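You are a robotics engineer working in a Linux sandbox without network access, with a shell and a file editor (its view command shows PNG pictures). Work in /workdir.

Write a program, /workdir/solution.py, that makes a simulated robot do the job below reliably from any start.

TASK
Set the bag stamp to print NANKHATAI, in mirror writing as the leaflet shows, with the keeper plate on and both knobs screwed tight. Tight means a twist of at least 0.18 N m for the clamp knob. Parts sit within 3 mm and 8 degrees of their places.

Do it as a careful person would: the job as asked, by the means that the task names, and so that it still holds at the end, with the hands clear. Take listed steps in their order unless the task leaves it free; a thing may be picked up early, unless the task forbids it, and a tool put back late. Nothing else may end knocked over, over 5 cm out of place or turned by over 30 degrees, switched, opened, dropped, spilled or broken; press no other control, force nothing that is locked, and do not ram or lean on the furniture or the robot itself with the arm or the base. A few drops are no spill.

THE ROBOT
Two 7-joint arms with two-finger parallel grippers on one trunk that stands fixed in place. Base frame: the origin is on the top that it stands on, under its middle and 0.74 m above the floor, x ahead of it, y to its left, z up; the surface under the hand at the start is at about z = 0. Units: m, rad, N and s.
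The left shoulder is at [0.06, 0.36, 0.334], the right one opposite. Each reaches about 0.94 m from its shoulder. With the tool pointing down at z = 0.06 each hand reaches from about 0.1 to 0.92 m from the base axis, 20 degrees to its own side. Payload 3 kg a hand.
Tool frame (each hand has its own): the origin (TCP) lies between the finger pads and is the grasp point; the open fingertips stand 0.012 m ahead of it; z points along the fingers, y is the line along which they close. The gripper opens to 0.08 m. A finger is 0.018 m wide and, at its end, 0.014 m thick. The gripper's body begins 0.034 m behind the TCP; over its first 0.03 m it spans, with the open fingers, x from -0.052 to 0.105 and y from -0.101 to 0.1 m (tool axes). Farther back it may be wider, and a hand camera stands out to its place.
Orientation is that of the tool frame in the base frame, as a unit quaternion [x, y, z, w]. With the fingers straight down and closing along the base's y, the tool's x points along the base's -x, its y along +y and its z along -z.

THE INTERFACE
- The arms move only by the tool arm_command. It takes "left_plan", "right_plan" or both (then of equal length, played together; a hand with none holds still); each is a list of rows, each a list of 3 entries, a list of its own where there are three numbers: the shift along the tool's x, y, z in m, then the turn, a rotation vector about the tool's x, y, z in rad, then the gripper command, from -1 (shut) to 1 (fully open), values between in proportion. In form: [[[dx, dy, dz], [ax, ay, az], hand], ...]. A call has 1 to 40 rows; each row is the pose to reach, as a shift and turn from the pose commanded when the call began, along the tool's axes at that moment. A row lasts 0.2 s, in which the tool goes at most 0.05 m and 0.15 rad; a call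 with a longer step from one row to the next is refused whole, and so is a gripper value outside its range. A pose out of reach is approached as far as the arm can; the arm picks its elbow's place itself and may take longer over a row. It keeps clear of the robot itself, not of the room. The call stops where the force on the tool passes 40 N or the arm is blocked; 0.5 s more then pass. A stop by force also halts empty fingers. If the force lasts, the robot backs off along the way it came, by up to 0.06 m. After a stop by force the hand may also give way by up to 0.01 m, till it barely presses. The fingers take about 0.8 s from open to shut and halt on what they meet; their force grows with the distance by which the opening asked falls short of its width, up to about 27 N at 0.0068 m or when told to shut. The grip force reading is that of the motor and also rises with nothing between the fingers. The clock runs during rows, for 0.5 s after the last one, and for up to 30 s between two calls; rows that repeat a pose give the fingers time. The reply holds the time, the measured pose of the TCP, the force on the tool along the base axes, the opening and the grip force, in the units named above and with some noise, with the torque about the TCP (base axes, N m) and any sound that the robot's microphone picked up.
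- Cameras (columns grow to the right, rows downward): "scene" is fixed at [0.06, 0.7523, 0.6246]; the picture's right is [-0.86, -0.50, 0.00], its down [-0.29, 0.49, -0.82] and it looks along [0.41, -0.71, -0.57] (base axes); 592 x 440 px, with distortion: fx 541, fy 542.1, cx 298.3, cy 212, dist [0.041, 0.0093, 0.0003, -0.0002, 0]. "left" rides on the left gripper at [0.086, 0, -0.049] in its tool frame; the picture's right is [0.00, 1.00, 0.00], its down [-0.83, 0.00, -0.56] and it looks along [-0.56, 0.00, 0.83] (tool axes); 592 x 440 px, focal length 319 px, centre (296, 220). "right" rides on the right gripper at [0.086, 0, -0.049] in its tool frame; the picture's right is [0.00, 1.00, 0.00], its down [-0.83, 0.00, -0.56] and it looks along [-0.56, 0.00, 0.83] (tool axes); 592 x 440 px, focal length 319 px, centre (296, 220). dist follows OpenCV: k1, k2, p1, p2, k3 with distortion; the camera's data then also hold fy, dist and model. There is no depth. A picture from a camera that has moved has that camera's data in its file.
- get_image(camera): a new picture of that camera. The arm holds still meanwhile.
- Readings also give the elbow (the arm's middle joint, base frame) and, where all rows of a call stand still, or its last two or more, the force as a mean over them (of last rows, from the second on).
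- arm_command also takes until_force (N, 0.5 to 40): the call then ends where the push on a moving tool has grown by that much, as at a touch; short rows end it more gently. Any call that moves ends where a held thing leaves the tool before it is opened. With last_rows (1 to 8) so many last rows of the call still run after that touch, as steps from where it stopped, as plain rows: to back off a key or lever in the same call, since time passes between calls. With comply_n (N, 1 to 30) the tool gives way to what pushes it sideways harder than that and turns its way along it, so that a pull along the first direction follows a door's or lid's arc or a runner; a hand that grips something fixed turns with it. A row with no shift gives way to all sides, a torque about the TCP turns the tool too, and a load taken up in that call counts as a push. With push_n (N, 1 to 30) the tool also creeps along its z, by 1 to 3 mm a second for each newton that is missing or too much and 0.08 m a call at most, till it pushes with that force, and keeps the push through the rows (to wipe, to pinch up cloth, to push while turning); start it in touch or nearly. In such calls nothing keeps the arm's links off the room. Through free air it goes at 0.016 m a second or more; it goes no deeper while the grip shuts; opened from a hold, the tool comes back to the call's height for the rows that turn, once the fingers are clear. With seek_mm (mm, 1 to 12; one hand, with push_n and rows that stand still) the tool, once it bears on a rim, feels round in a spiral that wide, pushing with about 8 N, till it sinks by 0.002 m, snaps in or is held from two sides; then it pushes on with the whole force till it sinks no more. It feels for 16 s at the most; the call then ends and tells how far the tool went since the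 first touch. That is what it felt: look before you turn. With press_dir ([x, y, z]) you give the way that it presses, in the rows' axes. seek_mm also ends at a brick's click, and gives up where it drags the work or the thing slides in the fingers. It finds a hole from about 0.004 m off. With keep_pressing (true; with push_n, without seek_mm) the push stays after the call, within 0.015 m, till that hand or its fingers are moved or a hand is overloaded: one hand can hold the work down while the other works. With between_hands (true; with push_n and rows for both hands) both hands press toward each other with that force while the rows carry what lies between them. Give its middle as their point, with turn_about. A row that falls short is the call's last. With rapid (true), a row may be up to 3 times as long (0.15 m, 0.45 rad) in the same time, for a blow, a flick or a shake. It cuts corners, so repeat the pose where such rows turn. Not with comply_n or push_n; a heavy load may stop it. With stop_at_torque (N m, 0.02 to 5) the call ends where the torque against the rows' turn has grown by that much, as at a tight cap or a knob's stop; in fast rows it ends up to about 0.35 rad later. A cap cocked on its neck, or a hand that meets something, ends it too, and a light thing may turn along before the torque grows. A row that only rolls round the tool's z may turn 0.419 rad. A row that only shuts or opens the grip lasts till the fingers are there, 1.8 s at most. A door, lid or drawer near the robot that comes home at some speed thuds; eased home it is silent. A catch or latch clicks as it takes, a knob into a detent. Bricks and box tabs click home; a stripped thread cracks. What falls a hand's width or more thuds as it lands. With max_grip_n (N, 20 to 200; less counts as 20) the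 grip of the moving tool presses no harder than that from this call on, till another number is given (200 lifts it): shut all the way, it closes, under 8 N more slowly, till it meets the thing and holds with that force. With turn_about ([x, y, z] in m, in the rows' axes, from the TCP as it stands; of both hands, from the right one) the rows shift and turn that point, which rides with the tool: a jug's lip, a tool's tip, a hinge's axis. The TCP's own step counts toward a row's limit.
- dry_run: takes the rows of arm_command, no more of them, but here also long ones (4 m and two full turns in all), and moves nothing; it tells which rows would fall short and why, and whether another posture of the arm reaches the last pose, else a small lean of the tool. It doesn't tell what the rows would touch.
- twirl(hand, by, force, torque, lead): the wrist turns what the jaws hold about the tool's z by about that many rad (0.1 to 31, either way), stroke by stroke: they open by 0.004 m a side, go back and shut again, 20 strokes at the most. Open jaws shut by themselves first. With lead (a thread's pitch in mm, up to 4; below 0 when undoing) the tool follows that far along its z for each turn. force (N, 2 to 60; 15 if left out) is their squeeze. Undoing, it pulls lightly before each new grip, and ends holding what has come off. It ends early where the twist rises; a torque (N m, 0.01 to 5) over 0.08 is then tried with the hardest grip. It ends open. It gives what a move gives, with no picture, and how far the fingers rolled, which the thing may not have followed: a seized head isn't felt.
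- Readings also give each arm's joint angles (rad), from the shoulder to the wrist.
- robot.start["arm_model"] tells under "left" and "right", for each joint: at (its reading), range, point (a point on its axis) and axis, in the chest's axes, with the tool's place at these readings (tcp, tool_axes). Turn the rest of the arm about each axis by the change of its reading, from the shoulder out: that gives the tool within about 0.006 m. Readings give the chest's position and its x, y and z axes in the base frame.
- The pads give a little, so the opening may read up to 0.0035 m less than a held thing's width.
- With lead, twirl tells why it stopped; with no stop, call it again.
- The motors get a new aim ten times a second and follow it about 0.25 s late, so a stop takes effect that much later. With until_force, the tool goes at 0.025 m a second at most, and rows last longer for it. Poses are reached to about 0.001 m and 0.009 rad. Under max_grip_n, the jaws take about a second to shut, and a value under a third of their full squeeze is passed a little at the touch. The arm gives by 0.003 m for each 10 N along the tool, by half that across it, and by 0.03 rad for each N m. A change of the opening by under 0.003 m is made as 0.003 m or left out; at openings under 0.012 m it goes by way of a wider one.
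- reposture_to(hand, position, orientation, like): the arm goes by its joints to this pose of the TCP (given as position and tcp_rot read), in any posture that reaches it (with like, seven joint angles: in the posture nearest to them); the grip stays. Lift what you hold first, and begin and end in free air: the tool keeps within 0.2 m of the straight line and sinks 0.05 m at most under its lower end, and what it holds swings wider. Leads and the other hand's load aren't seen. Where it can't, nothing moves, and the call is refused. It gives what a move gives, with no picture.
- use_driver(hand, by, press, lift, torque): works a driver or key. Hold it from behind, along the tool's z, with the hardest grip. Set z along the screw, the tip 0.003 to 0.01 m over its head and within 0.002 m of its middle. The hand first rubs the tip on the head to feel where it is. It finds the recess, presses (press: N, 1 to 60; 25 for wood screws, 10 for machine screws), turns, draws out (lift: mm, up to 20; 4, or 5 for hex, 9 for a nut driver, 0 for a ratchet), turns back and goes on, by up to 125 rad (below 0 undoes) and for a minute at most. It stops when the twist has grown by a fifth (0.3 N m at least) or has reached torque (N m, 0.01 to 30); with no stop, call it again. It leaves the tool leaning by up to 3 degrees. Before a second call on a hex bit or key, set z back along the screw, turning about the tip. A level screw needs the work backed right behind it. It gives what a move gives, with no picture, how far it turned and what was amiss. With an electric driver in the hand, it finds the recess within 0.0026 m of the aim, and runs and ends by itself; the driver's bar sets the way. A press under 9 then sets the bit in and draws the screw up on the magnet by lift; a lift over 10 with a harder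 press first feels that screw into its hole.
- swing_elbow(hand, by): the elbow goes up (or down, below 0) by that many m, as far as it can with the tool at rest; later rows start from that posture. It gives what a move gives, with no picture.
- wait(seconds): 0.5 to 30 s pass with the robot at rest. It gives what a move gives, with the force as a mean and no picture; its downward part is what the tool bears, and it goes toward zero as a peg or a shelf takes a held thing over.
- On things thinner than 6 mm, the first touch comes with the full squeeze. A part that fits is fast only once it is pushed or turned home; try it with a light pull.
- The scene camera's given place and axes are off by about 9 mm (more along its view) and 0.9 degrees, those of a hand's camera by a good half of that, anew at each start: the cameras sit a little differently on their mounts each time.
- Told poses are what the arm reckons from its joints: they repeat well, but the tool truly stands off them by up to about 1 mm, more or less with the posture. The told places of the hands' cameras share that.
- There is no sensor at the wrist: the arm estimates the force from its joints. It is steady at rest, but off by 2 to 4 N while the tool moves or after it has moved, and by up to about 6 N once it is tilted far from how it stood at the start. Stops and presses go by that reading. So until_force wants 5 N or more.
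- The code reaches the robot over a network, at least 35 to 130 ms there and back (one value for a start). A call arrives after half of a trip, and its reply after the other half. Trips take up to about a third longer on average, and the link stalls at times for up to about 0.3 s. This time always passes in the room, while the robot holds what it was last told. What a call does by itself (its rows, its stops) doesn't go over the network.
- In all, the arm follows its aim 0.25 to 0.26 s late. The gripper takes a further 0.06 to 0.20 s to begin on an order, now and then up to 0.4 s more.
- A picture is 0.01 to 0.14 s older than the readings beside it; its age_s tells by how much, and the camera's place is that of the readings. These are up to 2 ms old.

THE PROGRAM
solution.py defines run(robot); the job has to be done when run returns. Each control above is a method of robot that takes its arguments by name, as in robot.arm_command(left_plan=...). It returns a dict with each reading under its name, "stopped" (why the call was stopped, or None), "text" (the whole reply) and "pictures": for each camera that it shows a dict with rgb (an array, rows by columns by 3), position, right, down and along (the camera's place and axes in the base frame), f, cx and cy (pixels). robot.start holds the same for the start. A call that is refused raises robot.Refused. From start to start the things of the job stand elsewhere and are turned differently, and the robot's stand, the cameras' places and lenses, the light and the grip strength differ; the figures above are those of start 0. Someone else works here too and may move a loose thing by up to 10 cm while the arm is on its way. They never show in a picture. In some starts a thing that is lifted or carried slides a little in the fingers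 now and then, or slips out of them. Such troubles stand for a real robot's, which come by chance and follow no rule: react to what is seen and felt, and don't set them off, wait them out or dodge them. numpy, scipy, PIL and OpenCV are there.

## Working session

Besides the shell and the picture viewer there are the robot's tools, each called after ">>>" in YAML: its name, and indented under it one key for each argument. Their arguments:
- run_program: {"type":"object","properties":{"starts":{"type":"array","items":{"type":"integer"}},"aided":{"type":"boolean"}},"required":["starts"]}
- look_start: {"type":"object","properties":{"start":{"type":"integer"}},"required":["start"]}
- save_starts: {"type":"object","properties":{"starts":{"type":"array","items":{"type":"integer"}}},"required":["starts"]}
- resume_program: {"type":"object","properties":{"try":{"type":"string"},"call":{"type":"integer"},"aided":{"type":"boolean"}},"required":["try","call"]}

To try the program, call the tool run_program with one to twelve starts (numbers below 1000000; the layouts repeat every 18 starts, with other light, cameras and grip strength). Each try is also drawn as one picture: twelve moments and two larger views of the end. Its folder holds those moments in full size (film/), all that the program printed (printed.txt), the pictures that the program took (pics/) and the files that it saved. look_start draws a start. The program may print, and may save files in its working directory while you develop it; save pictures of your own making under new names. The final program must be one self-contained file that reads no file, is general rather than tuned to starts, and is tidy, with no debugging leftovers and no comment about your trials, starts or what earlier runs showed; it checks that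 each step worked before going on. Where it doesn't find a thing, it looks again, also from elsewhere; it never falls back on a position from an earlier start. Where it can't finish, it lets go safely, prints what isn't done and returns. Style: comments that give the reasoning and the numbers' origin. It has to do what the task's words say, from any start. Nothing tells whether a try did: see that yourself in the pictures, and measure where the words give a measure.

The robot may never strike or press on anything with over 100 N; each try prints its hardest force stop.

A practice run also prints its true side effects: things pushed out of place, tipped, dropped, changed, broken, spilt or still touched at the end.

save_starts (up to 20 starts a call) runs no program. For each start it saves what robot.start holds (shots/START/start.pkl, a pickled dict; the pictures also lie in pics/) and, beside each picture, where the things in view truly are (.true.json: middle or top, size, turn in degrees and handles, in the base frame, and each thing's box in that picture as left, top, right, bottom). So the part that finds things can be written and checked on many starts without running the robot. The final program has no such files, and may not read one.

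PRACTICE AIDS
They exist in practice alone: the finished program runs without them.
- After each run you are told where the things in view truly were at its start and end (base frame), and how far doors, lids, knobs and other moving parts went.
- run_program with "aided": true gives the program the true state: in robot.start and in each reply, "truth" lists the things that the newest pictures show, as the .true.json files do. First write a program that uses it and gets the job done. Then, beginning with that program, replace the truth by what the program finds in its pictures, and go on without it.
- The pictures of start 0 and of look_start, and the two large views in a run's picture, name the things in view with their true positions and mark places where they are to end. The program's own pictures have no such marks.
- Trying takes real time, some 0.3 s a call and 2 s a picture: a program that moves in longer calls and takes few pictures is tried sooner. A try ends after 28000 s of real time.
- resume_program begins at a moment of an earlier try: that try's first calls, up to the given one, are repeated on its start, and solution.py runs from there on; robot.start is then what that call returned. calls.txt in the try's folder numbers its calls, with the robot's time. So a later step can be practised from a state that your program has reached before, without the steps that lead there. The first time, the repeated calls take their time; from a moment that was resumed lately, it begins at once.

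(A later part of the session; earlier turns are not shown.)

```bash
cd /workdir && cat dev/p2_vision.py
```

```text
# ----------------------------------------------------------------------------------------------
# Pictures
# ----------------------------------------------------------------------------------------------

# Where the hand camera is said to sit; its axes are the picture's right, down and along.
CAMERA_LEAN = 34.2 * DEG
MOUNT = shift(0.086, 0, -0.0485) @ spin(1, -CAMERA_LEAN) @ spin(2, np.pi / 2)


def ramp(x, zero, one):
    return np.clip((x - zero) / (one - zero), 0, 1).astype(np.float32)


def blur(image, sigma):
    return cv2.GaussianBlur(image, (0, 0), sigma)


def sample(image, px):
    """The image at these (column, row) places, interpolated."""
    px = np.asarray(px, np.float32)
    grid = px.reshape(len(px), -1, 2)
    out = cv2.remap(image, grid, None, cv2.INTER_LINEAR, borderMode=cv2.BORDER_REPLICATE)
    return out.reshape(px.shape[:-1] + image.shape[2:])


def fixed(px):
    """Pixel places in sixteenths, as OpenCV draws them."""
    return np.clip(np.rint(px * 16), -1e6, 1e6).astype(np.int32)


def fill_hull(image, px, value):
    cv2.fillConvexPoly(image, cv2.convexHull(fixed(px)), value, shift=4)


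class Camera:
    """What is learnt about a hand camera: where it really sits, and how it shows the table's wood."""

    def __init__(self):
        self.mount = MOUNT
        self.wood = None


class View:
    """A picture of a hand camera, with maps of how much each pixel looks like each material.

    The maps come from the ratios green/red and blue/green, counted from those of the wood, since
    ratios hardly change with shade. In logs, grey things lie at (0.21, 0.33), the green board at
    (0.55, 0.09), brass at (-0.03, -0.75) and the blocks' cream at (0.10, 0.08). Sunlight shifts
    all of them by up to 0.07, so cream is counted from the wood close by.
    """

    def __init__(self, picture, camera, in_hand):
        self.camera, self.f = camera, picture["f"]
        self.centre = np.array([picture["cx"], picture["cy"]]) - 0.5
        axes = np.column_stack([picture[k] for k in ("right", "down", "along")])
        self.tool = pose(picture["position"], Rotation.from_matrix(axes).as_matrix()) @ inv(MOUNT)
        self.in_hand = in_hand.grown(0.001).at(self.tool)
        self.rgb = blur(picture["rgb"].astype(np.float32), 0.6) + 2
        self.size = np.array(self.rgb.shape[1::-1])
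        r, g, b = np.log(blur(self.rgb, 0.6)).transpose(2, 0, 1)
        u, v = g - r, b - g
        if camera.wood is None:
            wood = (u < -0.1) & (u > -0.6) & (v < -0.2) & (v > -0.7)
            camera.wood = np.median(u[wood]), np.median(v[wood])
        u, v = u - camera.wood[0], v - camera.wood[1]
        red = ramp(u, -0.2, -0.6)
        wood = (np.abs(u) < 0.1) & (np.abs(v) < 0.15)
        light = g - np.median(g[wood] if wood.mean() > 0.03 else g)
        # An opening wider than a block takes the blocks off the wood.
        filled = np.where(blur((u < -0.1).astype(np.float32), 2) > 0.03, 1, blur(u, 2))
        ground = ndimage.grey_opening(filled, 75).clip(-0.1, 0.04)
        grey = ramp(v, 0.08, 0.22) * ramp(u, 0.0, 0.1) * ramp(u, 0.46, 0.36)
        # Where red and cream blend, and where a block's side mirrors the wood in front of
        # something grey, the ratios are those of wood; both count as cream.
        pale = ramp(u - ground, 0.02, 0.06) * ramp(u + v, 0.46, 0.32)
        cream = np.maximum.reduce([pale, ndimage.grey_closing(blur(grey, 1), 61) - grey,
                                   ndimage.grey_dilation(red, 5) * ramp(u + v, 0.3, 0.15)])
        maps = {
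            "wood": wood,
            "grey": grey,
            "dark": grey * ramp(light, -0.1, -0.4),
            "green": ramp(u - 0.62 * v, 0.15, 0.35) * ramp(u, 0.2, 0.4),
            "brass": ramp(v, -0.25, -0.55) * ramp(u, -0.35, -0.2),
            "pale": pale * ramp(g - ndimage.grey_opening(blur(g, 2), 75), 0.05, 0.15),
            "cream": cream * (1 - red),
            "red": red,
        }
        self.maps = {cue: np.uint8(255 * image) for cue, image in maps.items()}

    def amount(self, cue, px):
        """How much these places look like the material, from 0 to 1."""
        return sample(self.maps[cue], px) / np.float32(255)

    @property
    def T(self):
        return self.tool @ self.camera.mount

    @property
    def eye(self):
        return self.T[:3, 3]

    def depth(self, points):
        return (points - self.eye) @ self.T[:3, 2]

    def project(self, points):
        T = self.T
        p = (points - T[:3, 3]) @ T[:3, :3]
        return p[..., :2] / np.maximum(p[..., 2:], 1e-3) * self.f + self.centre

    def on_plane(self, px, z):
        """Where the rays through these pixels meet the level z."""
        px = np.asarray(px, float)
        rays = np.concatenate([(px - self.centre) / self.f, np.ones_like(px[..., :1])], -1)
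        rays = rays @ self.T[:3, :3].T
        return self.eye + rays * (z - self.eye[2]) / np.minimum(rays[..., 2:], -1e-3)

    def shows(self, points, hidden=NOTHING, margin=3):
        """Which points lie in the picture, and not behind the hand or those boxes."""
        px = self.project(points)
        inside = ((px > margin) & (px < self.size - 1 - margin)).all(-1)
        return inside & ~(self.in_hand + hidden).hide(self.eye, points)

    def steepness(self, point):
        """The sine of the angle at which the camera looks down on the point."""
        return (self.eye[2] - point[2]) / norm(self.eye - point)


# ----------------------------------------------------------------------------------------------
# The shapes of the things, in mm as measured in calibrated pictures; z = 0 is their underside
# ----------------------------------------------------------------------------------------------

@dataclass
class Edges:
    """Points along a shape's edges.

    Each has the edge's direction, the normal of the face that it bounds, the normal of a face that
    must be turned away for it to count (or zero), and the map that is high on its face and low
    beside it ("" for any contrast).
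    """
    points: np.ndarray
    along: np.ndarray
    normal: np.ndarray
    averted: np.ndarray
    cue: np.ndarray

    @staticmethod
    def line(a, b, normal, cue="", averted=(0, 0, 0), spacing=2.5):
        """From a to b, which runs counterclockwise round the face; corners are left out."""
        a, b = np.array(a, float), np.array(b, float)
        count = max(1, round(norm(b - a) / spacing))
        points = a + np.outer((np.arange(count) + 0.5) / count, b - a)
        each = lambda v: np.tile(np.array(v, float), (count, 1))
        return Edges(points * MM, each((b - a) / norm(b - a)), each(normal), each(averted),
                     np.full(count, cue, object))

    @staticmethod
    def face(corners, cue="", spacing=2.5):
        """Round a flat face whose corners are given counterclockwise."""
        corners = np.array(corners, float)
        normal = np.cross(corners, np.roll(corners, -1, 0)).sum(0)
        return Edges.join(Edges.line(a, b, normal / norm(normal), cue, spacing=spacing)
                          for a, b in zip(corners, np.roll(corners, -1, 0)))

    @staticmethod
    def prism(outline, z0, z1, cue, spacing=2.5):
        """Where an upright prism of one colour stands out: its top or bottom edge, by the view."""
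        lines, up = [], np.array([0, 0, 1.0])
        for a, b in zip(outline, np.roll(outline, -1, 0)):
            wall = np.cross(np.r_[b - a, 0], up) / norm(b - a)
            for p, q, z, normal, averted in ((a, b, z1, up, wall), (b, a, z1, wall, up),
                                             (a, b, z0, wall, -up)):
                lines.append(Edges.line((*p, z), (*q, z), normal, cue, averted, spacing))
        return Edges.join(lines)

    @staticmethod
    def join(parts):
        return Edges(*map(np.concatenate, zip(*(vars(part).values() for part in parts))))

    def __add__(self, other):
        return Edges.join([self, other])

    def turned(self):
        """The same edges after half a turn about z."""
        vectors = (self.points, self.along, self.normal, self.averted)
        return Edges(*(v * [-1, -1, 1] for v in vectors), self.cue)


@dataclass
class Shape:
    """Edges to fit, boxes to keep clear of, and convex parts to paint in the colour `cue`.

    A block also has its letter's outlines. `mark` is the point that a blob of colour gives away.
    """
    edges: Edges
    solid: Boxes
    cue: str = ""
    parts: list = field(default_factory=list)
    glyph: list = field(default_factory=list)
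    mark: tuple = (0, 0, 0)

    @property
    def corners(self):
        return np.vstack(self.parts)

    def middle(self, T):
        return carry(T, self.solid.T[:, :3, 3].mean(0))

    def rest(self, T, level):
        """The pose T, raised or lowered till the shape touches that level."""
        return shift(z=level - carry(T, self.corners)[:, 2].min()) @ T


def oblong(x, y):
    return np.array([(-x, -y), (x, -y), (x, y), (-x, y)], float)


def circle(radius, count=24):
    angles = np.arange(count) * 2 * np.pi / count
    return radius * np.c_[np.cos(angles), np.sin(angles)]


def raised(outline, z):
    return np.c_[outline, np.full(len(outline), z)]


def solid_of(*layers):
    """The corners of a convex part, from pairs of an outline and its height."""
    return np.vstack([raised(outline, z) for outline, z in layers]) * MM


WORD = "NANKHATAI"
TYPE_HEIGHT, BODY_TOP, FOOT_TOP = 31, 28, 10

# The mirrored letters as seen from above with their tops toward +y; holes run clockwise.
GLYPHS = {
    "N": [[(-6, -8), (-3.3, -8), (3.4, 1.8), (3.4, -8), (6, -8), (6, 8), (3.3, 8), (-3.4, -1.8),
           (-3.4, 8), (-6, 8)]],
    "A": [[(-6, -8), (-3.3, -8), (-2.2, -4), (2.2, -4), (3.3, -8), (6, -8), (6, -6.7), (1.3, 8),
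           (-1.3, 8), (-6, -6.7)], [(-1.3, -1.4), (0, 2), (1.3, -1.4)]],
    "K": [[(-6, 5.3), (0.8, -0.3), (-6, -6), (-6, -8), (-3.3, -8), (3.4, -2.7), (3.4, -8), (6, -8),
           (6, 8), (3.4, 8), (3.4, 2.5), (-3.3, 8), (-6, 8)]],
    "H": [[(-6, -8), (-3.4, -8), (-3.4, -1.3), (3.4, -1.3), (3.4, -8), (6, -8), (6, 8), (3.4, 8),
           (3.4, 1.3), (-3.4, 1.3), (-3.4, 8), (-6, 8)]],
    "T": [[(-1.3, -8), (1.3, -8), (1.3, 5.5), (6, 5.5), (6, 8), (-6, 8), (-6, 5.5), (-1.3, 5.5)]],
    "I": [oblong(1.3, 8)],
    "L": [[(-6, -8), (6, -8), (6, 8), (3.4, 8), (3.4, -5.5), (-6, -5.5)]],
    "E": [[(-6, -8), (6, -8), (6, 8), (-6, 8), (-6, 5.5), (3.4, 5.5), (3.4, 1.3), (-4, 1.3),
           (-4, -1.3), (3.4, -1.3), (3.4, -5.5), (-6, -5.5)]],
}
SAME_UPSIDE_DOWN = "NHI"
HALF_TURN = spin(2, np.pi)


def block_shape(glyph):
    """A block: a foot 14 x 24 with a chamfer below, a body 14 x 19 with a bevel, and the letter."""
    profile = [(-12, 1.5), (12, 1.5), (12, 10), (9.5, 10), (9.5, 27), (-9.5, 27), (-9.5, 10), (-12, 10)]
    half = Edges.face([(7, y, z) for y, z in profile])
    for y, z0, z1 in ((12, 1.5, 10), (9.5, 10, 27)):
        half += Edges.face([(7, y, z0), (-7, y, z0), (-7, y, z1), (7, y, z1)])
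    for a, b, wall in (((7, 12, 10), (-7, 12, 10), (0, 1, 0)), ((7, 9.5, 27), (-7, 9.5, 27), (0, 1, 0)),
                       ((7, -9.5, 27), (7, 9.5, 27), (1, 0, 0))):
        half += Edges.line(a, b, (0, 0, 1), averted=wall)
    edges = half + half.turned() + Edges.face(raised(oblong(5.5, 10.5)[::-1], 0))
    glyph = [np.array(outline, float) for outline in glyph]
    for outline in glyph:
        edges += Edges.prism(outline, BODY_TOP, TYPE_HEIGHT, "red", 2.0)
    parts = [solid_of((oblong(5.5, 10.5), 0), (oblong(7, 12), 1.5), (oblong(7, 12), FOOT_TOP)),
             solid_of((oblong(7, 9.5), FOOT_TOP), (oblong(7, 9.5), 27), (oblong(6, 8.5), BODY_TOP))]
    solid = Boxes.mm((-7, 7, -12, 12, 0, FOOT_TOP), (-7, 7, -9.5, 9.5, FOOT_TOP, TYPE_HEIGHT))
    return Shape(edges, solid, "cream", parts, glyph, (0, 0, 0.0295))


BLOCKS = {letter: block_shape(glyph) for letter, glyph in GLYPHS.items()}
BLANK = block_shape([])     # a block whose letter is not known

# A knob is a knurled disc with a threaded hole right through and a collar 2 mm high beneath.
KNOB_TOP, RIM, COLLAR, BORE = 12, circle(12.6), circle(7), circle(3.2, 12)
KNOB = Shape(Edges.join(Edges.face(raised(outline, z), spacing=2.0) for outline, z in (
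                 (RIM, KNOB_TOP), (BORE, KNOB_TOP), (RIM[::-1], 2), (COLLAR[::-1], 0), (BORE[::-1], 0)))
             + Edges.join(Edges.line((*a, z), (*b, z), np.r_[a + b, 0] / norm(a + b), averted=(0, 0, up))
                          for a, b in zip(RIM, np.roll(RIM, -1, 0)) for z, up in ((2, -1), (KNOB_TOP, 1))),
             Boxes.mm((-12, 12, -5, 5, 0, KNOB_TOP)).at(spin(2, np.arange(4) * np.pi / 4)),
             "dark", [solid_of((COLLAR, 0), (RIM, 2), (RIM, KNOB_TOP))], mark=(0, 0, 0.007))

# The holder has nine pockets 18 mm apart and 10 mm deep between bevelled dividers, and two studs.
HOLDER_TOP, POCKET_FLOOR, PITCH, STUD_X, STUD_TOP = 18, 8, 18, 115, 33
HOLDER = Shape(Edges.face(raised(oblong(133, 26), HOLDER_TOP), "grey", 3.0),
               Boxes.mm((-133, 133, -26, 26, 0, HOLDER_TOP),
                        *[(x - 3, x + 3, -3, 3, HOLDER_TOP, STUD_TOP) for x in (-STUD_X, STUD_X)]))
HOLLOW = Boxes.mm((-133, 133, -26, 26, 0, POCKET_FLOOR),      # the holder without its dividers
                  *[(x0 * s, x1 * s, y0 * s, y1 * s, 0, HOLDER_TOP) for s in (-1, 1)
                    for x0, x1, y0, y1 in ((-133, 133, 12.5, 26), (79.5, 133, -12.5, 12.5))])
DIVIDERS = Edges.join(Edges.line((x + dx, -10, z), (x + dx, 10, z), normal, spacing=4.0)
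                      for x in (np.arange(8) - 3.5) * PITCH
                      for dx, z, normal in ((0.5, 18, (0, 0, 1)), (1.5, 17, (0.7, 0, 0.7))))
POCKETS = Shape(HOLDER.edges + DIVIDERS + DIVIDERS.turned(), HOLLOW)

PLATE_TOP = 4
PLATE = Shape(Edges.prism(oblong(133, 21), 0, PLATE_TOP, "brass", 3.0)
              + Edges.prism(oblong(80.2, 10.3)[::-1], 0, PLATE_TOP, "brass", 2.0),
              Boxes.mm(*[(x0 * s, x1 * s, y0 * s, y1 * s, 0, PLATE_TOP) for s in (-1, 1)
                         for x0, x1, y0, y1 in ((-133, 133, 10.5, 21), (80.5, 133, -10.5, 10.5))]),
              "brass", [solid_of((oblong(133, 21), 0), (oblong(133, 21), PLATE_TOP))])
RESTS = Boxes.mm(*[(x - 5, x + 5, -30, 30, -12, 0) for x in (-70, 70)])   # under the plate at first

MAT = Shape(Edges.prism(oblong(110, 110), 0, 8, "grey", 5.0), Boxes.mm((-110, 110, -110, 110, 0, 8)))
BOARD = Shape(Edges.prism(oblong(140, 85), 0, 8, "green", 5.0), Boxes.mm((-140, 140, -85, 85, 0, 8)))

# The leaflet is an A3 sheet that leans back by 27 degrees from its foot line, which runs along y.
LEAFLET = Shape(Edges.face([(0, 210, 0), (0, -210, 0), (135, -210, 265), (135, 210, 265)], "grey", 5.0),
                Boxes.mm((0.5, 12, -211, 211, 0, 298)).at(spin(1, 27 * DEG))
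                + Boxes.mm((70, 195, -211, 211, 0, 130)))


# ----------------------------------------------------------------------------------------------
# Fitting a shape's edges to pictures
# ----------------------------------------------------------------------------------------------
< truncated lines 320-342 >
...4:] - colour[:, :-4]) / (norm(colour.mean(1))[:, None] + 30)
    for cue in set(edges.cue[index]) - {""}:
        these = edges.cue[index] == cue
        level = view.amount(cue, places[these]).mean(2)
        fall = np.maximum(level[:, :-4] - level[:, 4:], 0)
        step[these] = fall * 0.3 if reach > 3 else step[these] * (0.15 + fall)
    offsets = offsets[2:-2]
    peak = (step[:, 1:-1] >= step[:, :-2]) & (step[:, 1:-1] > step[:, 2:])
    liked = step[:, 1:-1] * peak * np.exp(-0.5 * (offsets[1:-1] / (reach + 0.5)) ** 2)
    k, rows = liked.argmax(1) + 1, np.arange(len(index))
    left, top, right = step[rows, k - 1], step[rows, k], step[rows, k + 1]
    found = offsets[k] + 0.25 * (right - left) / np.maximum(2 * top - left - right, 1e-9)
    good = liked.max(1) > 0.025
    return index[good], (px + found[:, None] * outward)[good], outward[good], len(index)


def fit_edges(views, shape, place, spread, reaches, others=NOTHING):
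    """Robust least squares over a few numbers, all starting at 0, that place a shape in pictures.

    place(numbers) gives the shape's pose, or one for each view; spread tells how far off each
    number may be; others are further boxes that hide edges. Returns the numbers, the share of the
    visible edge points that found their edge, and how many did.
    """
    spread = np.asarray(spread, float)
    poses = lambda x: np.broadcast_to(place(x), (len(views), 4, 4))
    x = np.zeros(len(spread))
    for reach in reaches:
        # The shape's own boxes are shrunk a little, so that they don't hide their own edges.
        inner = shape.solid.grown(-0.001)
        found = [find_edges(view, shape.edges, T, reach, inner.at(T) + others)
                 for view, T in zip(views, poses(x))]

        def misses(x):
            return np.concatenate([
                np.sum((view.project(carry(T, shape.edges.points[index])) - px) * outward, 1)
                for view, T, (index, px, outward, _) in zip(views, poses(x), found)])

        miss = misses(x)
        J = np.column_stack([(misses(x + d) - miss) / 1e-3 for d in np.diag(spread * 1e-3)])
        change = np.zeros(len(x))
        for scale in np.maximum(reach * np.array([1, 0.5, 0.3, 0.2, 0.2]), 0.5):
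            # Neighbouring points err alike, so each counts as good to 1.5 px against the spread.
            weight = 1 / (1 + ((miss + J @ change) / scale) ** 2) ** 2 / 1.5 ** 2
            change = -np.linalg.solve(J.T * weight @ J + np.eye(len(x)), J.T * weight @ miss + x / spread)
        x = x + change * spread
    # An edge counts as found within a pixel, or close up within the shapes' own accuracy.
    near = [np.full(len(f[0]), max(1, 0.00055 * view.f / norm(view.eye - T[:3, 3])))
            for view, T, f in zip(views, poses(x), found)]
    hits = int(np.sum(np.abs(misses(x)) < np.concatenate(near)))
    return x, hits / max(sum(f[3] for f in found), 1), hits


def fit_level(views, shape, T, reaches, others=NOTHING, spread=(0.008, 0.008, 0.0002, 0.1)):
    """Fits a shape that may slide and turn on its support. Returns the pose, share and hits."""
    about = shift(*shape.middle(T))
    place = lambda x: about @ flat(*x) @ inv(about) @ T
    x, share, hits = fit_edges(views, shape, place, spread, reaches, others)
    return place(x), share, hits


def fit_held(view, shape, held):
    """Where a held thing really is, in tool axes; also the share and number of edge points found.

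    The pads fix its side and two of its turns. It may have turned about their axis, and slid
    between them, above all downward; the search starts from three amounts of that.
    """
    down = view.tool[2, :3] * [-1, 0, -1]
    down /= norm(down)
    across = np.cross([0, 1, 0], down)
    spread = [0.003, 0.0015, 0.0005, 0.015, 0.06, 0.015]
    fits = []
    for slid in (0, 0.004, 0.008):
        slide = lambda x: (slid + x[0]) * down + x[1] * across + [0, x[2], 0]
        moved = lambda x: shift(*slide(x)) @ twist(np.r_[0, 0, 0, x[3:]]) @ held
        x, share, hits = fit_edges([view], shape, lambda x: view.tool @ moved(x), spread, [7, 4, 3, 2])
        fits.append((moved(x), share, hits))
    return max(fits, key=lambda fit: fit[1] * fit[2])


def fit_holder(view, T, others):
    """Refits the holder in a close view. Its dividers show several edges side by side, so the fit
    starts from three places along it."""
    spread = (0.003, 0.003, 0.0003, 0.03)
    fits = [fit_level([view], POCKETS, T @ shift(x=dx), [6, 3, 2, 2], others, spread)
            for dx in (0, -0.0012, 0.0012)]
    return max(fits, key=lambda fit: fit[1])


def calibrate(camera, views, T):
    """Finds where the camera sits, and the holder with it, from views of it from all sides."""
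    for reach in (20, 14, 8, 5, 3, 2, 2):
        def place(x):
            mount = camera.mount @ twist(x[:6])
            return [view.T @ inv(view.tool @ mount) @ T @ flat(*x[6:]) for view in views]

        spread = [0.008] * 3 + [0.015] * 3 + [0.006, 0.006, 1e-5, 0.04]
        x, share, _ = fit_edges(views, HOLDER, place, spread, [reach])
        camera.mount, T = camera.mount @ twist(x[:6]), T @ flat(*x[6:])
    return T, share


# ----------------------------------------------------------------------------------------------
# Finding large things in a map of the table
# ----------------------------------------------------------------------------------------------

CELL = 0.004
GRID = np.stack(np.meshgrid(np.arange(0.06, 0.74, CELL), np.arange(-0.68, 0.72, CELL), indexing="ij"), -1)


def table_map(views, cue, z):
    """A map on the level z from above: 1 where the material is, -1 where not, 0 where unseen."""
    points = raised(GRID.reshape(-1, 2), z)
    total, weights = np.zeros(len(points)), np.full(len(points), 1e-9)
    for view in views:
        weight = view.shows(points) / norm(points - view.eye) ** 6
        px = view.project(points).reshape(GRID.shape)
        total += weight * (sample(blur(view.maps[cue], 1.2), px).ravel() / 127.5 - 1)
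        weights += weight
    return (total / weights).reshape(GRID.shape[:2]).astype(np.float32)


def match_map(image, inside, border, yaws):
    """The place and turn at which the map is high in one rectangle and low in the rest of a larger.

    Both are (x0, x1, y0, y1) in mm. Returns x, y, yaw and a score that is 1 for a perfect match.
    """
    half = int(np.hypot(np.abs(border[:2]).max(), np.abs(border[2:]).max()) * MM / CELL) + 1
    offsets = (np.indices((2 * half + 1,) * 2).transpose(1, 2, 0) - half) * CELL / MM
    best = (0, 0, 0, -1)
    for yaw in yaws:
        x, y = (offsets @ rot(2, yaw)[:2, :2]).transpose(2, 0, 1)
        core, whole = ((x > a) & (x < b) & (y > c) & (y < d) for a, b, c, d in (inside, border))
        kernel = (core / core.sum() - (whole & ~core) / (whole & ~core).sum()) / 2
        score = cv2.filter2D(image, -1, kernel, borderType=cv2.BORDER_CONSTANT)
        if score.max() > best[3]:
            best = (*GRID[np.unravel_index(score.argmax(), score.shape)], yaw, score.max())
    return best


def find_oblong(views, shape, cue, x, y, z):
    """A thing of one colour with these half sizes and its top at z (mm), or None."""
    *place, yaw, score = match_map(table_map(views, cue, z * MM), (-x, x, -y, y),
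                                   (-x - 14, x + 14, -y - 14, y + 14), np.arange(0, 180, 3) * DEG)
    top = shape.edges.points[:, 2].max()
    return flat(*place, z * MM - top, yaw) if score > 0.4 else None


def find_plate(views):
    """The plate wherever it lies and however it is tilted, from views from two sides; or None."""
    T = find_oblong(views, PLATE, "brass", 133, 21, 20)
    if T is None:
        return None
    x, share, _ = fit_edges(views, PLATE, lambda x: T @ twist(x), [0.01, 0.01, 0.015, 0.1, 0.1, 0.06],
                            [24, 16, 10, 6, 4, 3, 2, 2])
    return T @ twist(x) if share > 0.45 else None


def find_leaflet(views):
    """The leaflet's foot line: paper behind it, and none before it or to its sides."""
    x, y, yaw, score = match_map(table_map(views, "grey", 0), (0, 50, -212, 212),
                                 (-24, 50, -260, 260), np.arange(-21, 22, 3) * DEG)
    return flat(x, y, 0, yaw) if score > 0.4 else None


# ----------------------------------------------------------------------------------------------
# Finding blocks and knobs by painting them
# ----------------------------------------------------------------------------------------------

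RED_WEIGHT = 2.5    # red is told more surely than cream, whose sides take on the wood's colour


class Patch:
    """A square of a view round a point, `half` mm to each side, at `fine` pixels to the mm.

    `body` and `red` tell for each pixel how it speaks for (1) or against (-1) the shape's colour and
    red; both are 0 outside the picture and behind the hand. `letter` is what it says for a letter's
    field, which need not be red all over.
    """

    def __init__(self, view, point, cue, half, fine):
        self.view, self.size = view, int(2 * half * fine)
        self.scale = fine * view.depth(point) / MM / view.f
        self.origin = view.project(point) - self.size / 2 / self.scale
        px = self.origin + np.stack(np.meshgrid(*[np.arange(self.size)] * 2), -1) / self.scale
        self.seen = ((px > 0) & (px < view.size - 1)).all(-1).astype(np.float32)
        for corners in view.in_hand.corners:
            fill_hull(self.seen, self.project(corners), 0)
        self.body, self.red = ((2 * view.amount(c, px) - 1) * self.seen for c in (cue, "red"))
        self.letter = np.maximum(RED_WEIGHT * self.red, self.body).clip(min=-0.5)

    def project(self, points):
        return (self.view.project(points) - self.origin) * self.scale

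    def paint(self, shape, T):
        """An image that is 1 on the shape's body and 2 on its letter."""
        image = np.zeros((self.size, self.size), np.uint8)

        def letter():
            for z in np.linspace(BODY_TOP, TYPE_HEIGHT, 3):
                outlines = [self.project(carry(T, raised(line, z) * MM)) for line in shape.glyph]
                cv2.fillPoly(image, [fixed(px) for px in outlines], 2, shift=4)

        faces_camera = carry(inv(T), self.view.eye)[2] > BODY_TOP * MM
        if shape.glyph and not faces_camera:
            letter()
        for part in shape.parts:
            fill_hull(image, self.project(carry(T, part)), 1)
        if shape.glyph and faces_camera:
            letter()
        return image

    def evidence(self, shape, T):
        """The sum of what speaks for the shape there, and the number of pixels seen of it."""
        image = self.paint(shape, T)
        return np.array([self.body[image == 1].sum() + self.letter[image == 2].sum(),
                         self.seen[image > 0].sum() + 1])


LETTER_FIELD = block_shape([oblong(6.5, 8.5)])

# What a blob of each colour may give away: a block's letter, a block whose letter faces away, a knob.
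ANY_LETTER = block_shape([oblong(6, 8)])
SOUGHT = {"red": ANY_LETTER, "pale": replace(ANY_LETTER, mark=(0, 0, 0.013)), "dark": KNOB}

# How a thing may lie, and whether it then leans on something. A block stands, lies on its broad
# side, or on its narrow side with the letter 8 degrees down, as its foot is the wider part.
BLOCK_LIES = ([(np.eye(4), False), (spin(1, np.pi / 2), False), (spin(0, 98 * DEG), False),
               (spin(0, np.pi), False)]
              + [(spin(axis, angle * DEG), True) for axis in (0, 1) for angle in (25, 62, 118)]
              + [(spin(1, np.pi / 2) @ spin(2, angle * DEG), True) for angle in (-28, 28)])
KNOB_LIES = [(np.eye(4), False), (spin(0, np.pi / 2), False), (spin(0, 20 * DEG), True),
             (spin(0, 40 * DEG), True)]


def guess_poses(view, px, shape, level):
    """For each way that the thing at this blob may lie, the pose that matches best and whether it
    leans; the best first."""
    is_block = shape is not KNOB
    patch = Patch(view, view.on_plane(px, level + 0.015), shape.cue, 46 if is_block else 34, 0.8)
    steps = np.array(list(itertools.product(range(-7, 8), repeat=2)))
    moved = np.array([np.roll([patch.body, patch.letter], -step, (2, 1)).ravel() for step in steps])
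    guesses = []
    for lie, leans in BLOCK_LIES if is_block else KNOB_LIES:
        poses, paintings = [], []
        for yaw in np.arange(0, 360, 10 if is_block else 30) * DEG:
            T = shape.rest(spin(2, yaw) @ lie, level)
            mark = carry(T, shape.mark)
            poses.append(shift(*view.on_plane(px, mark[2]) - mark) @ T)
            image = patch.paint(shape, poses[-1])
            paintings.append(np.ravel([image == 1, image == 2]))
        scores = np.array(paintings, np.float32) @ moved.T
        k, step = np.unravel_index(scores.argmax(), scores.shape)
        mark = carry(poses[k], shape.mark)
        T = shift(*view.on_plane(px + steps[step] / patch.scale, mark[2]) - mark) @ poses[k]
        guesses.append((scores.max(), T, leans))
    return [guess[1:] for guess in sorted(guesses, key=lambda guess: -guess[0])]


def fit_lying(views, shape, T, level, leans, reaches, others=NOTHING):
    """Fits a small thing that touches the level; only a leaning one may change its tilt."""
    about, tilt = shift(*shape.middle(T)), 0.2 if leans else 1e-4
    place = lambda x: shape.rest(about @ twist(np.r_[x[:2], 0, x[2:]]) @ inv(about) @ T, level)
    x, share, hits = fit_edges(views, shape, place, [0.003, 0.003, tilt, tilt, 0.15], reaches, others)
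    return place(x), share, hits


def read_letter(views, T):
    """The letter whose outline correlates best with the red on a block, and the block's pose with
    that letter's top toward +y; also that correlation and its lead over the next best reading.

    Pictures disagree by up to a millimetre, so each may shift by that much.
    """
    readings = [(letter, turned) for letter in BLOCKS
                for turned in ([T] if letter in SAME_UPSIDE_DOWN else [T, T @ HALF_TURN])]
    scores, weights = np.zeros(len(readings)), 1e-9
    for view in views:
        patch = Patch(view, carry(T, BLANK.mark), "cream", 18, 3)
        field = (patch.paint(LETTER_FIELD, T) == 2) & (patch.seen > 0)
        if field.sum() < 0.7 * (patch.paint(LETTER_FIELD, T) == 2).sum() + 100:
            continue
        drawn = [blur((patch.paint(BLOCKS[letter], turned) == 2).astype(np.float32), patch.scale)[field]
                 for letter, turned in readings]
        shown = [np.roll(patch.red, step, (0, 1))[field]
                 for step in itertools.product(range(-4, 5), repeat=2)]
        drawn, shown = (a - a.mean(1, keepdims=True) for a in map(np.array, (drawn, shown)))
        weight = field.sum() / patch.scale ** 2
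        scores += weight * (drawn @ shown.T / (np.outer(norm(drawn), norm(shown)) + 1e-6)).max(1)
        weights += weight
    second, best = np.argsort(scores)[-2:]
    return *readings[best], scores[best] / weights, (scores[best] - scores[second]) / weights
```

```bash
cd /workdir && cat dev/p3_scene.py
```

```text
# ----------------------------------------------------------------------------------------------
# What is known of the table
# ----------------------------------------------------------------------------------------------

# The table stands in a corner; the arms keep inside the nearest that its two walls come.
WALLS = Boxes.mm((755, 900, -1500, 1500, 0, 1500), (-500, 900, -800, -680, 0, 1500))
STAND = Boxes.mm((-200, 110, -90, 90, 0, 400))              # clamped to the table between the arms
COLUMNS = Boxes.mm((-60, 135, 290, 430, 0, 300), (-60, 135, -430, -290, 0, 300))    # the arms' feet
UNSEEN = Boxes.mm((120, 760, -680, 700, 0, 65), (430, 760, -450, 360, 0, 170),
                  (500, 760, -450, 360, 0, 275))            # all that may be there before looking
CLOSE = 0.28        # within this distance a letter's stroke is three pixels wide or more


@dataclass(eq=False)
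class Thing:
    """A part of the stamp: its pose and the level that it touches.

    It is `sure` once its height and tilt are known, which takes views from two directions.
    """
    shape: Shape
    T: np.ndarray
    level: float = 0.0
    leans: bool = False
    sure: bool = False
    letter: str = ""
    looks: int = 0      # close looks at it that have left doubt

    @property
    def solid(self):
        return self.shape.solid.at(self.T)

    @property
    def middle(self):
        return self.shape.middle(self.T)

    @property
    def is_block(self):
        return self.shape.cue == "cream"

    @property
    def upright(self):
        return self.T[2, 2] > np.cos(8 * DEG)

    def __str__(self):
        name = {"cream": "block " + self.letter, "dark": "knob", "brass": "plate"}[self.shape.cue]
        return name.strip()


def pocket(k):
    """The k-th letter's place in the holder. A stamp is set from right to left."""
    return shift((len(WORD) // 2 - k) * PITCH * MM, 0, POCKET_FLOOR * MM)


def two_directions(views, point):
    """Whether two of the views see the point from close by, and 20 degrees or more apart."""
    sights = np.array([view.eye - point for view in views]).reshape(-1, 3)
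    sights = (sights / norm(sights)[:, None])[norm(sights) < CLOSE]
    return (sights @ sights.T).min(initial=1) < np.cos(20 * DEG)


def weigh(views, shape, T):
    """How far the colours bear a small shape out: in mm^2 a view, and as a share of its area."""
    patches = [Patch(view, shape.middle(T), shape.cue, 26, 2) for view in views]
    total, area = sum(patch.evidence(shape, T) for patch in patches)
    return float(total / 4 / len(views)), float(total / area)


class Scene:
    def __init__(self):
        self.holder = self.leaflet = self.mat = self.board = None
        self.rests = self.cloth = NOTHING
        self.plate = None       # while it lies about
        self.loose = []         # blocks and knobs that lie about
        self.fitted = {}        # what has been put on the holder, by place, in the holder's frame

    @property
    def blocks(self):
        return [thing for thing in self.loose if thing.is_block]

    @property
    def knobs(self):
        return [thing for thing in self.loose if not thing.is_block]

    def supports(self, holder=HOLDER.solid):
        """The large things that something may lie on or lean against."""
        known = ((MAT.solid, self.mat), (BOARD.solid, self.board), (holder, self.holder))
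        return sum((solid.at(T) for solid, T in known if T is not None), self.rests)

    def screens(self):
        """The things with red on them that are no part of the job."""
        return self.cloth + (NOTHING if self.leaflet is None else LEAFLET.solid.at(self.leaflet))

    def things(self, but=None):
        lying = [thing.solid for thing in self.loose + [self.plate] if thing not in (but, None)]
        fitted = [thing.solid.at(self.holder) for thing in self.fitted.values() if thing is not but]
        return sum(lying + fitted, NOTHING)

    def fixtures(self):
        return TABLE + WALLS + STAND + (UNSEEN if self.leaflet is None else self.screens()) + self.supports()

    def obstacles(self, but=None):
        return self.fixtures() + self.things(but)

    def bearers(self, holder=HOLDER.solid):
        """All that is broad enough to bear a block or a knob."""
        boxes = sum((thing.solid.at(self.holder) for thing in self.fitted.values()), self.supports(holder))
        boxes += self.plate.solid if self.plate else NOTHING
        return boxes[boxes.half[:, :2].min(1) > 0.004]

    def levels(self, point):
        """The heights of the table and of what could bear a thing within its length of the point."""
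        boxes = self.bearers(HOLLOW)
        near = norm(np.maximum(np.abs(boxes.local(point)) - boxes.half, 0)[:, :2]) < 0.025
        return sorted({0.0, *np.round(boxes.T[:, 2, 3] + boxes.half[:, 2], 3)[near].tolist()})

    def is_possible(self, shape, T, level, leans):
        """A thing can't cut into another, float beside one, or lean on nothing."""
        solid = shape.solid.at(shift(z=0.002) @ T)
        under = np.r_[shape.middle(T)[:2], level - 0.002]
        borne = level == 0 or self.bearers().distance(under) < 0.004
        propped = solid.gaps(self.supports() + self.things()).min() < 0.005
        return solid.gaps(self.bearers(HOLLOW)).min() > -0.003 and borne and (propped or not leans)

    # Large things

    def map_large_things(self, views):
        """Places the boards, the plate, the leaflet and the cloth, as far as the views show them."""
        def find(shape, cue, *size):
            T = find_oblong(views, shape, cue, *size)
            return None if T is None else fit_level(views, shape, T, [8, 4, 2])[0]

        self.mat, self.board = find(MAT, "grey", 110, 110, 8), find(BOARD, "green", 140, 85, 8)
        self.leaflet = fit_level(views, LEAFLET, self.leaflet, [14, 8, 4, 2])[0]
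        T = find_plate(views)
        if T is not None:
            self.plate, self.rests = Thing(PLATE, T), RESTS.at(T)
        # The checked cloth is the patch that is not wood round the place where red is dense.
        known = (self.supports() + self.screens() + WALLS).distance(raised(GRID.reshape(-1, 2), 0.01))
        free = known.reshape(GRID.shape[:2]) > 0.012
        dense = blur(np.float32(free & (table_map(views, "red", 0.02) > 0)), 0.02 / CELL) > 0.15
        near = ndimage.distance_transform_edt(~dense) < 0.09 / CELL
        other = ndimage.binary_opening(table_map(views, "wood", 0.02) < 0, iterations=2)
        cloth = ndimage.binary_propagation(dense & other, mask=other & near & free)
        for row in range(0, len(cloth), 4):
            xy = GRID[row:row + 4][cloth[row:row + 4]] / MM
            if len(xy):
                self.cloth += Boxes.mm((*np.c_[xy.min(0) - 2, xy.max(0) + 2].ravel(), 0, 35))

    # Blocks and knobs

    def blobs(self, view, cue):
        """Pixels in the middle of patches of that colour that have about the size of the sought."""
        if cue == "red":
            _, _, stats, px = cv2.connectedComponentsWithStats(np.uint8(view.maps[cue] > 127))
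            px, size, least, most = px[1:], np.sqrt(stats[1:, cv2.CC_STAT_AREA]), 0.0012, 0.03
        else:
            patch = np.uint8(blur(view.maps[cue], 1.5) > 127)
            patch = cv2.morphologyEx(patch, cv2.MORPH_CLOSE, np.ones((7, 7) if cue == "dark" else 1))
            radius = blur(cv2.distanceTransform(patch, cv2.DIST_L2, 5), 1)
            peaks = (radius == ndimage.maximum_filter(radius, 31)) & (radius > 4)
            px, size, least, most = np.argwhere(peaks)[:, ::-1] * 1.0, radius[peaks], 0.0055, 0.018
        points = view.on_plane(px, 0.02)
        size, distance = size * view.depth(points) / view.f, norm(points - view.eye)
        screens = (self.screens() + WALLS + STAND + COLUMNS).grown(0.008)
        if cue == "dark" and self.mat is not None:
            screens += MAT.solid.at(shift(z=0.016) @ self.mat)
        keep = (view.shows(points, screens, margin=8) & (size > least) & (size < most)
                & (distance < 0.45) & (view.eye[2] - 0.02 > 0.5 * distance))
        return list(zip(px[keep], points[keep]))

    def explains(self, view, px):
        """Whether a known thing covers this pixel."""
        return self.things().grown(0.002).hide(view.eye, view.on_plane(px[None], 0))[0]

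    def identify(self, view, px, sought, views):
        """The thing at a blob, in the pose that suits the views best; None if there is none."""
        point, shape = view.on_plane(px, 0.02), KNOB if sought is KNOB else BLANK
        others = self.things() + self.screens()
        near = [v for v in views if v is not view and v.shows(point[None], others, 20)[0]
                and v.steepness(point) > 0.5]
        views = [view] + sorted(near, key=lambda v: norm(v.eye - point))[:3]
        levels = self.levels(point)
        # One view can leave a tilt ambiguous, so the guesses come from two.
        guesses = [(view, *guess) for guess in guess_poses(view, px, sought, levels[0])[:5]]
        point = carry(guesses[0][1], sought.mark)
        for v in views[1:2]:
            guesses += [(v, *guess) for guess in guess_poses(v, v.project(point), sought, levels[0])[:3]]
        found = []
        for (v, start, leans), level in itertools.product(guesses, levels):
            mark = carry(start, sought.mark)
            start = shift(*v.on_plane(v.project(mark), mark[2] + level - levels[0]) - mark) @ start
            T = fit_lying([v], shape, start, level, leans, [4, 2], others)[0]
            T, share, hits = fit_lying(views, shape, T, level, leans, [5, 3, 2, 2], others)
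            colour, part = weigh(views, sought, T)
            # An edge point found counts as much as 8 mm^2 of colour, one missed against it; the
            # rarer and the impossible poses have to be better by a margin.
            score = colour + 8 * hits * (2 - 1 / max(share, 0.1)) / len(views)
            score -= 60 * leans + 250 * (not self.is_possible(shape, T, level, leans))
            found.append((score, part, share, Thing(shape, T, level, leans)))
        score, part, share, thing = max(found, key=lambda entry: entry[0])
        thing.dbg = [(round(f[0]), round(f[1], 2), round(f[2], 2), round(np.arccos(f[3].T[2, 2].clip(-1, 1)) / DEG), f[3].level) for f in sorted(found, key=lambda e: -e[0])[:3]]  # DEBUG
        self.last = thing  # DEBUG
        # Pictures disagree a little, so the edges of the best pose are checked in each on its own.
        _, shares, hits = zip(*[fit_lying([v], shape, thing.T, thing.level, False, [3, 2], others)
                                for v in views])
        share = np.average(shares, weights=np.add(hits, 1))
        thing.dbg.insert(0, (round(score), round(part, 2), round(float(share), 2), max(hits)))  # DEBUG
        if part < 0.25 or share < 0.58 or max(hits) < 25:
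            return None
        thing.sure = two_directions(views, thing.middle)
        self.read(thing, views)
        return thing

    def read(self, thing, views):
        """Names a standing block's letter if the views leave no doubt."""
        views = [view for view in views
                 if view.steepness(thing.middle) > 0.6 and norm(view.eye - thing.middle) < CLOSE]
        if thing.is_block and thing.upright and views and not thing.letter:
            letter, T, match, lead = read_letter(views, thing.T)
            if match > 0.7 and lead > 0.07:
                thing.letter, thing.shape, thing.T = letter, BLOCKS[letter], T

    def discover(self, views):
        """Adds the blocks and knobs that the views show and that are not known yet."""
        for cue, sought in SOUGHT.items():
            blobs = [(norm(point - view.eye) / view.steepness(point) ** 2, view, px)
                     for view in views for px, point in self.blobs(view, cue)]
            for _, view, px in sorted(blobs, key=lambda blob: blob[0]):
                if not self.explains(view, px):
                    thing = self.identify(view, px, sought, views)
                    if thing and self.things().distance(thing.middle) > 0.002:
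                        self.loose.append(thing)
                    else: self.rejected.append((cue, view.on_plane(px, .02), self.last.dbg[0]))  # DEBUG

    def confirm(self, thing, view):
        """Whether the view shows the thing where it is known to lie; if so it refines the pose."""
        others = self.things(thing) + self.screens()
        T, share, hits = fit_lying([view], thing.shape, thing.T, thing.level, False, [5, 3, 2], others)
        self.checks.append((str(thing), round(share, 2), hits, round(weigh([view], thing.shape, T)[1], 2), round(apart(T, thing.T)[0] / MM, 1)))  # DEBUG
        if share < 0.5 or hits < 15 or weigh([view], thing.shape, T)[1] < 0.1:
            return False
        thing.T = T
        self.read(thing, [view])
        return True

    def update(self, views):
        """Checks the loose things that the views show well, and looks for new ones.

        A thing that is not confirmed stays on the list, unsure, till its place is seen empty or
        something is found there afresh. Returns the things that the views have borne out.
        """
        doubted, confirmed = [], []
        for thing in self.loose:
            corners, others = carry(thing.T, thing.shape.corners), self.things(thing) + self.screens()
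            clear = [view for view in views if view.shows(corners, others).mean() > 0.7
                     and view.steepness(thing.middle) > 0.4 and norm(view.eye - thing.middle) < 0.36]
            if not clear:
                continue
            view = min(clear, key=lambda view: norm(view.eye - thing.middle))
            second_look = not thing.sure and two_directions(clear, thing.middle)
            if not second_look and self.confirm(thing, view):
                confirmed.append(thing)
            else:
                doubted.append((thing, weigh(clear, thing.shape, thing.T)[1] < -0.5))
        for thing, _ in doubted:
            self.loose.remove(thing)
        count = len(self.loose)
        self.discover(views)
        confirmed += self.loose[count:]
        for thing, gone in doubted:
            if not gone and self.things().distance(thing.middle) > 0.008:
                thing.sure = False
                self.loose.append(thing)
        return confirmed
Scene.rejected = []; Scene.checks = []  # DEBUG
```

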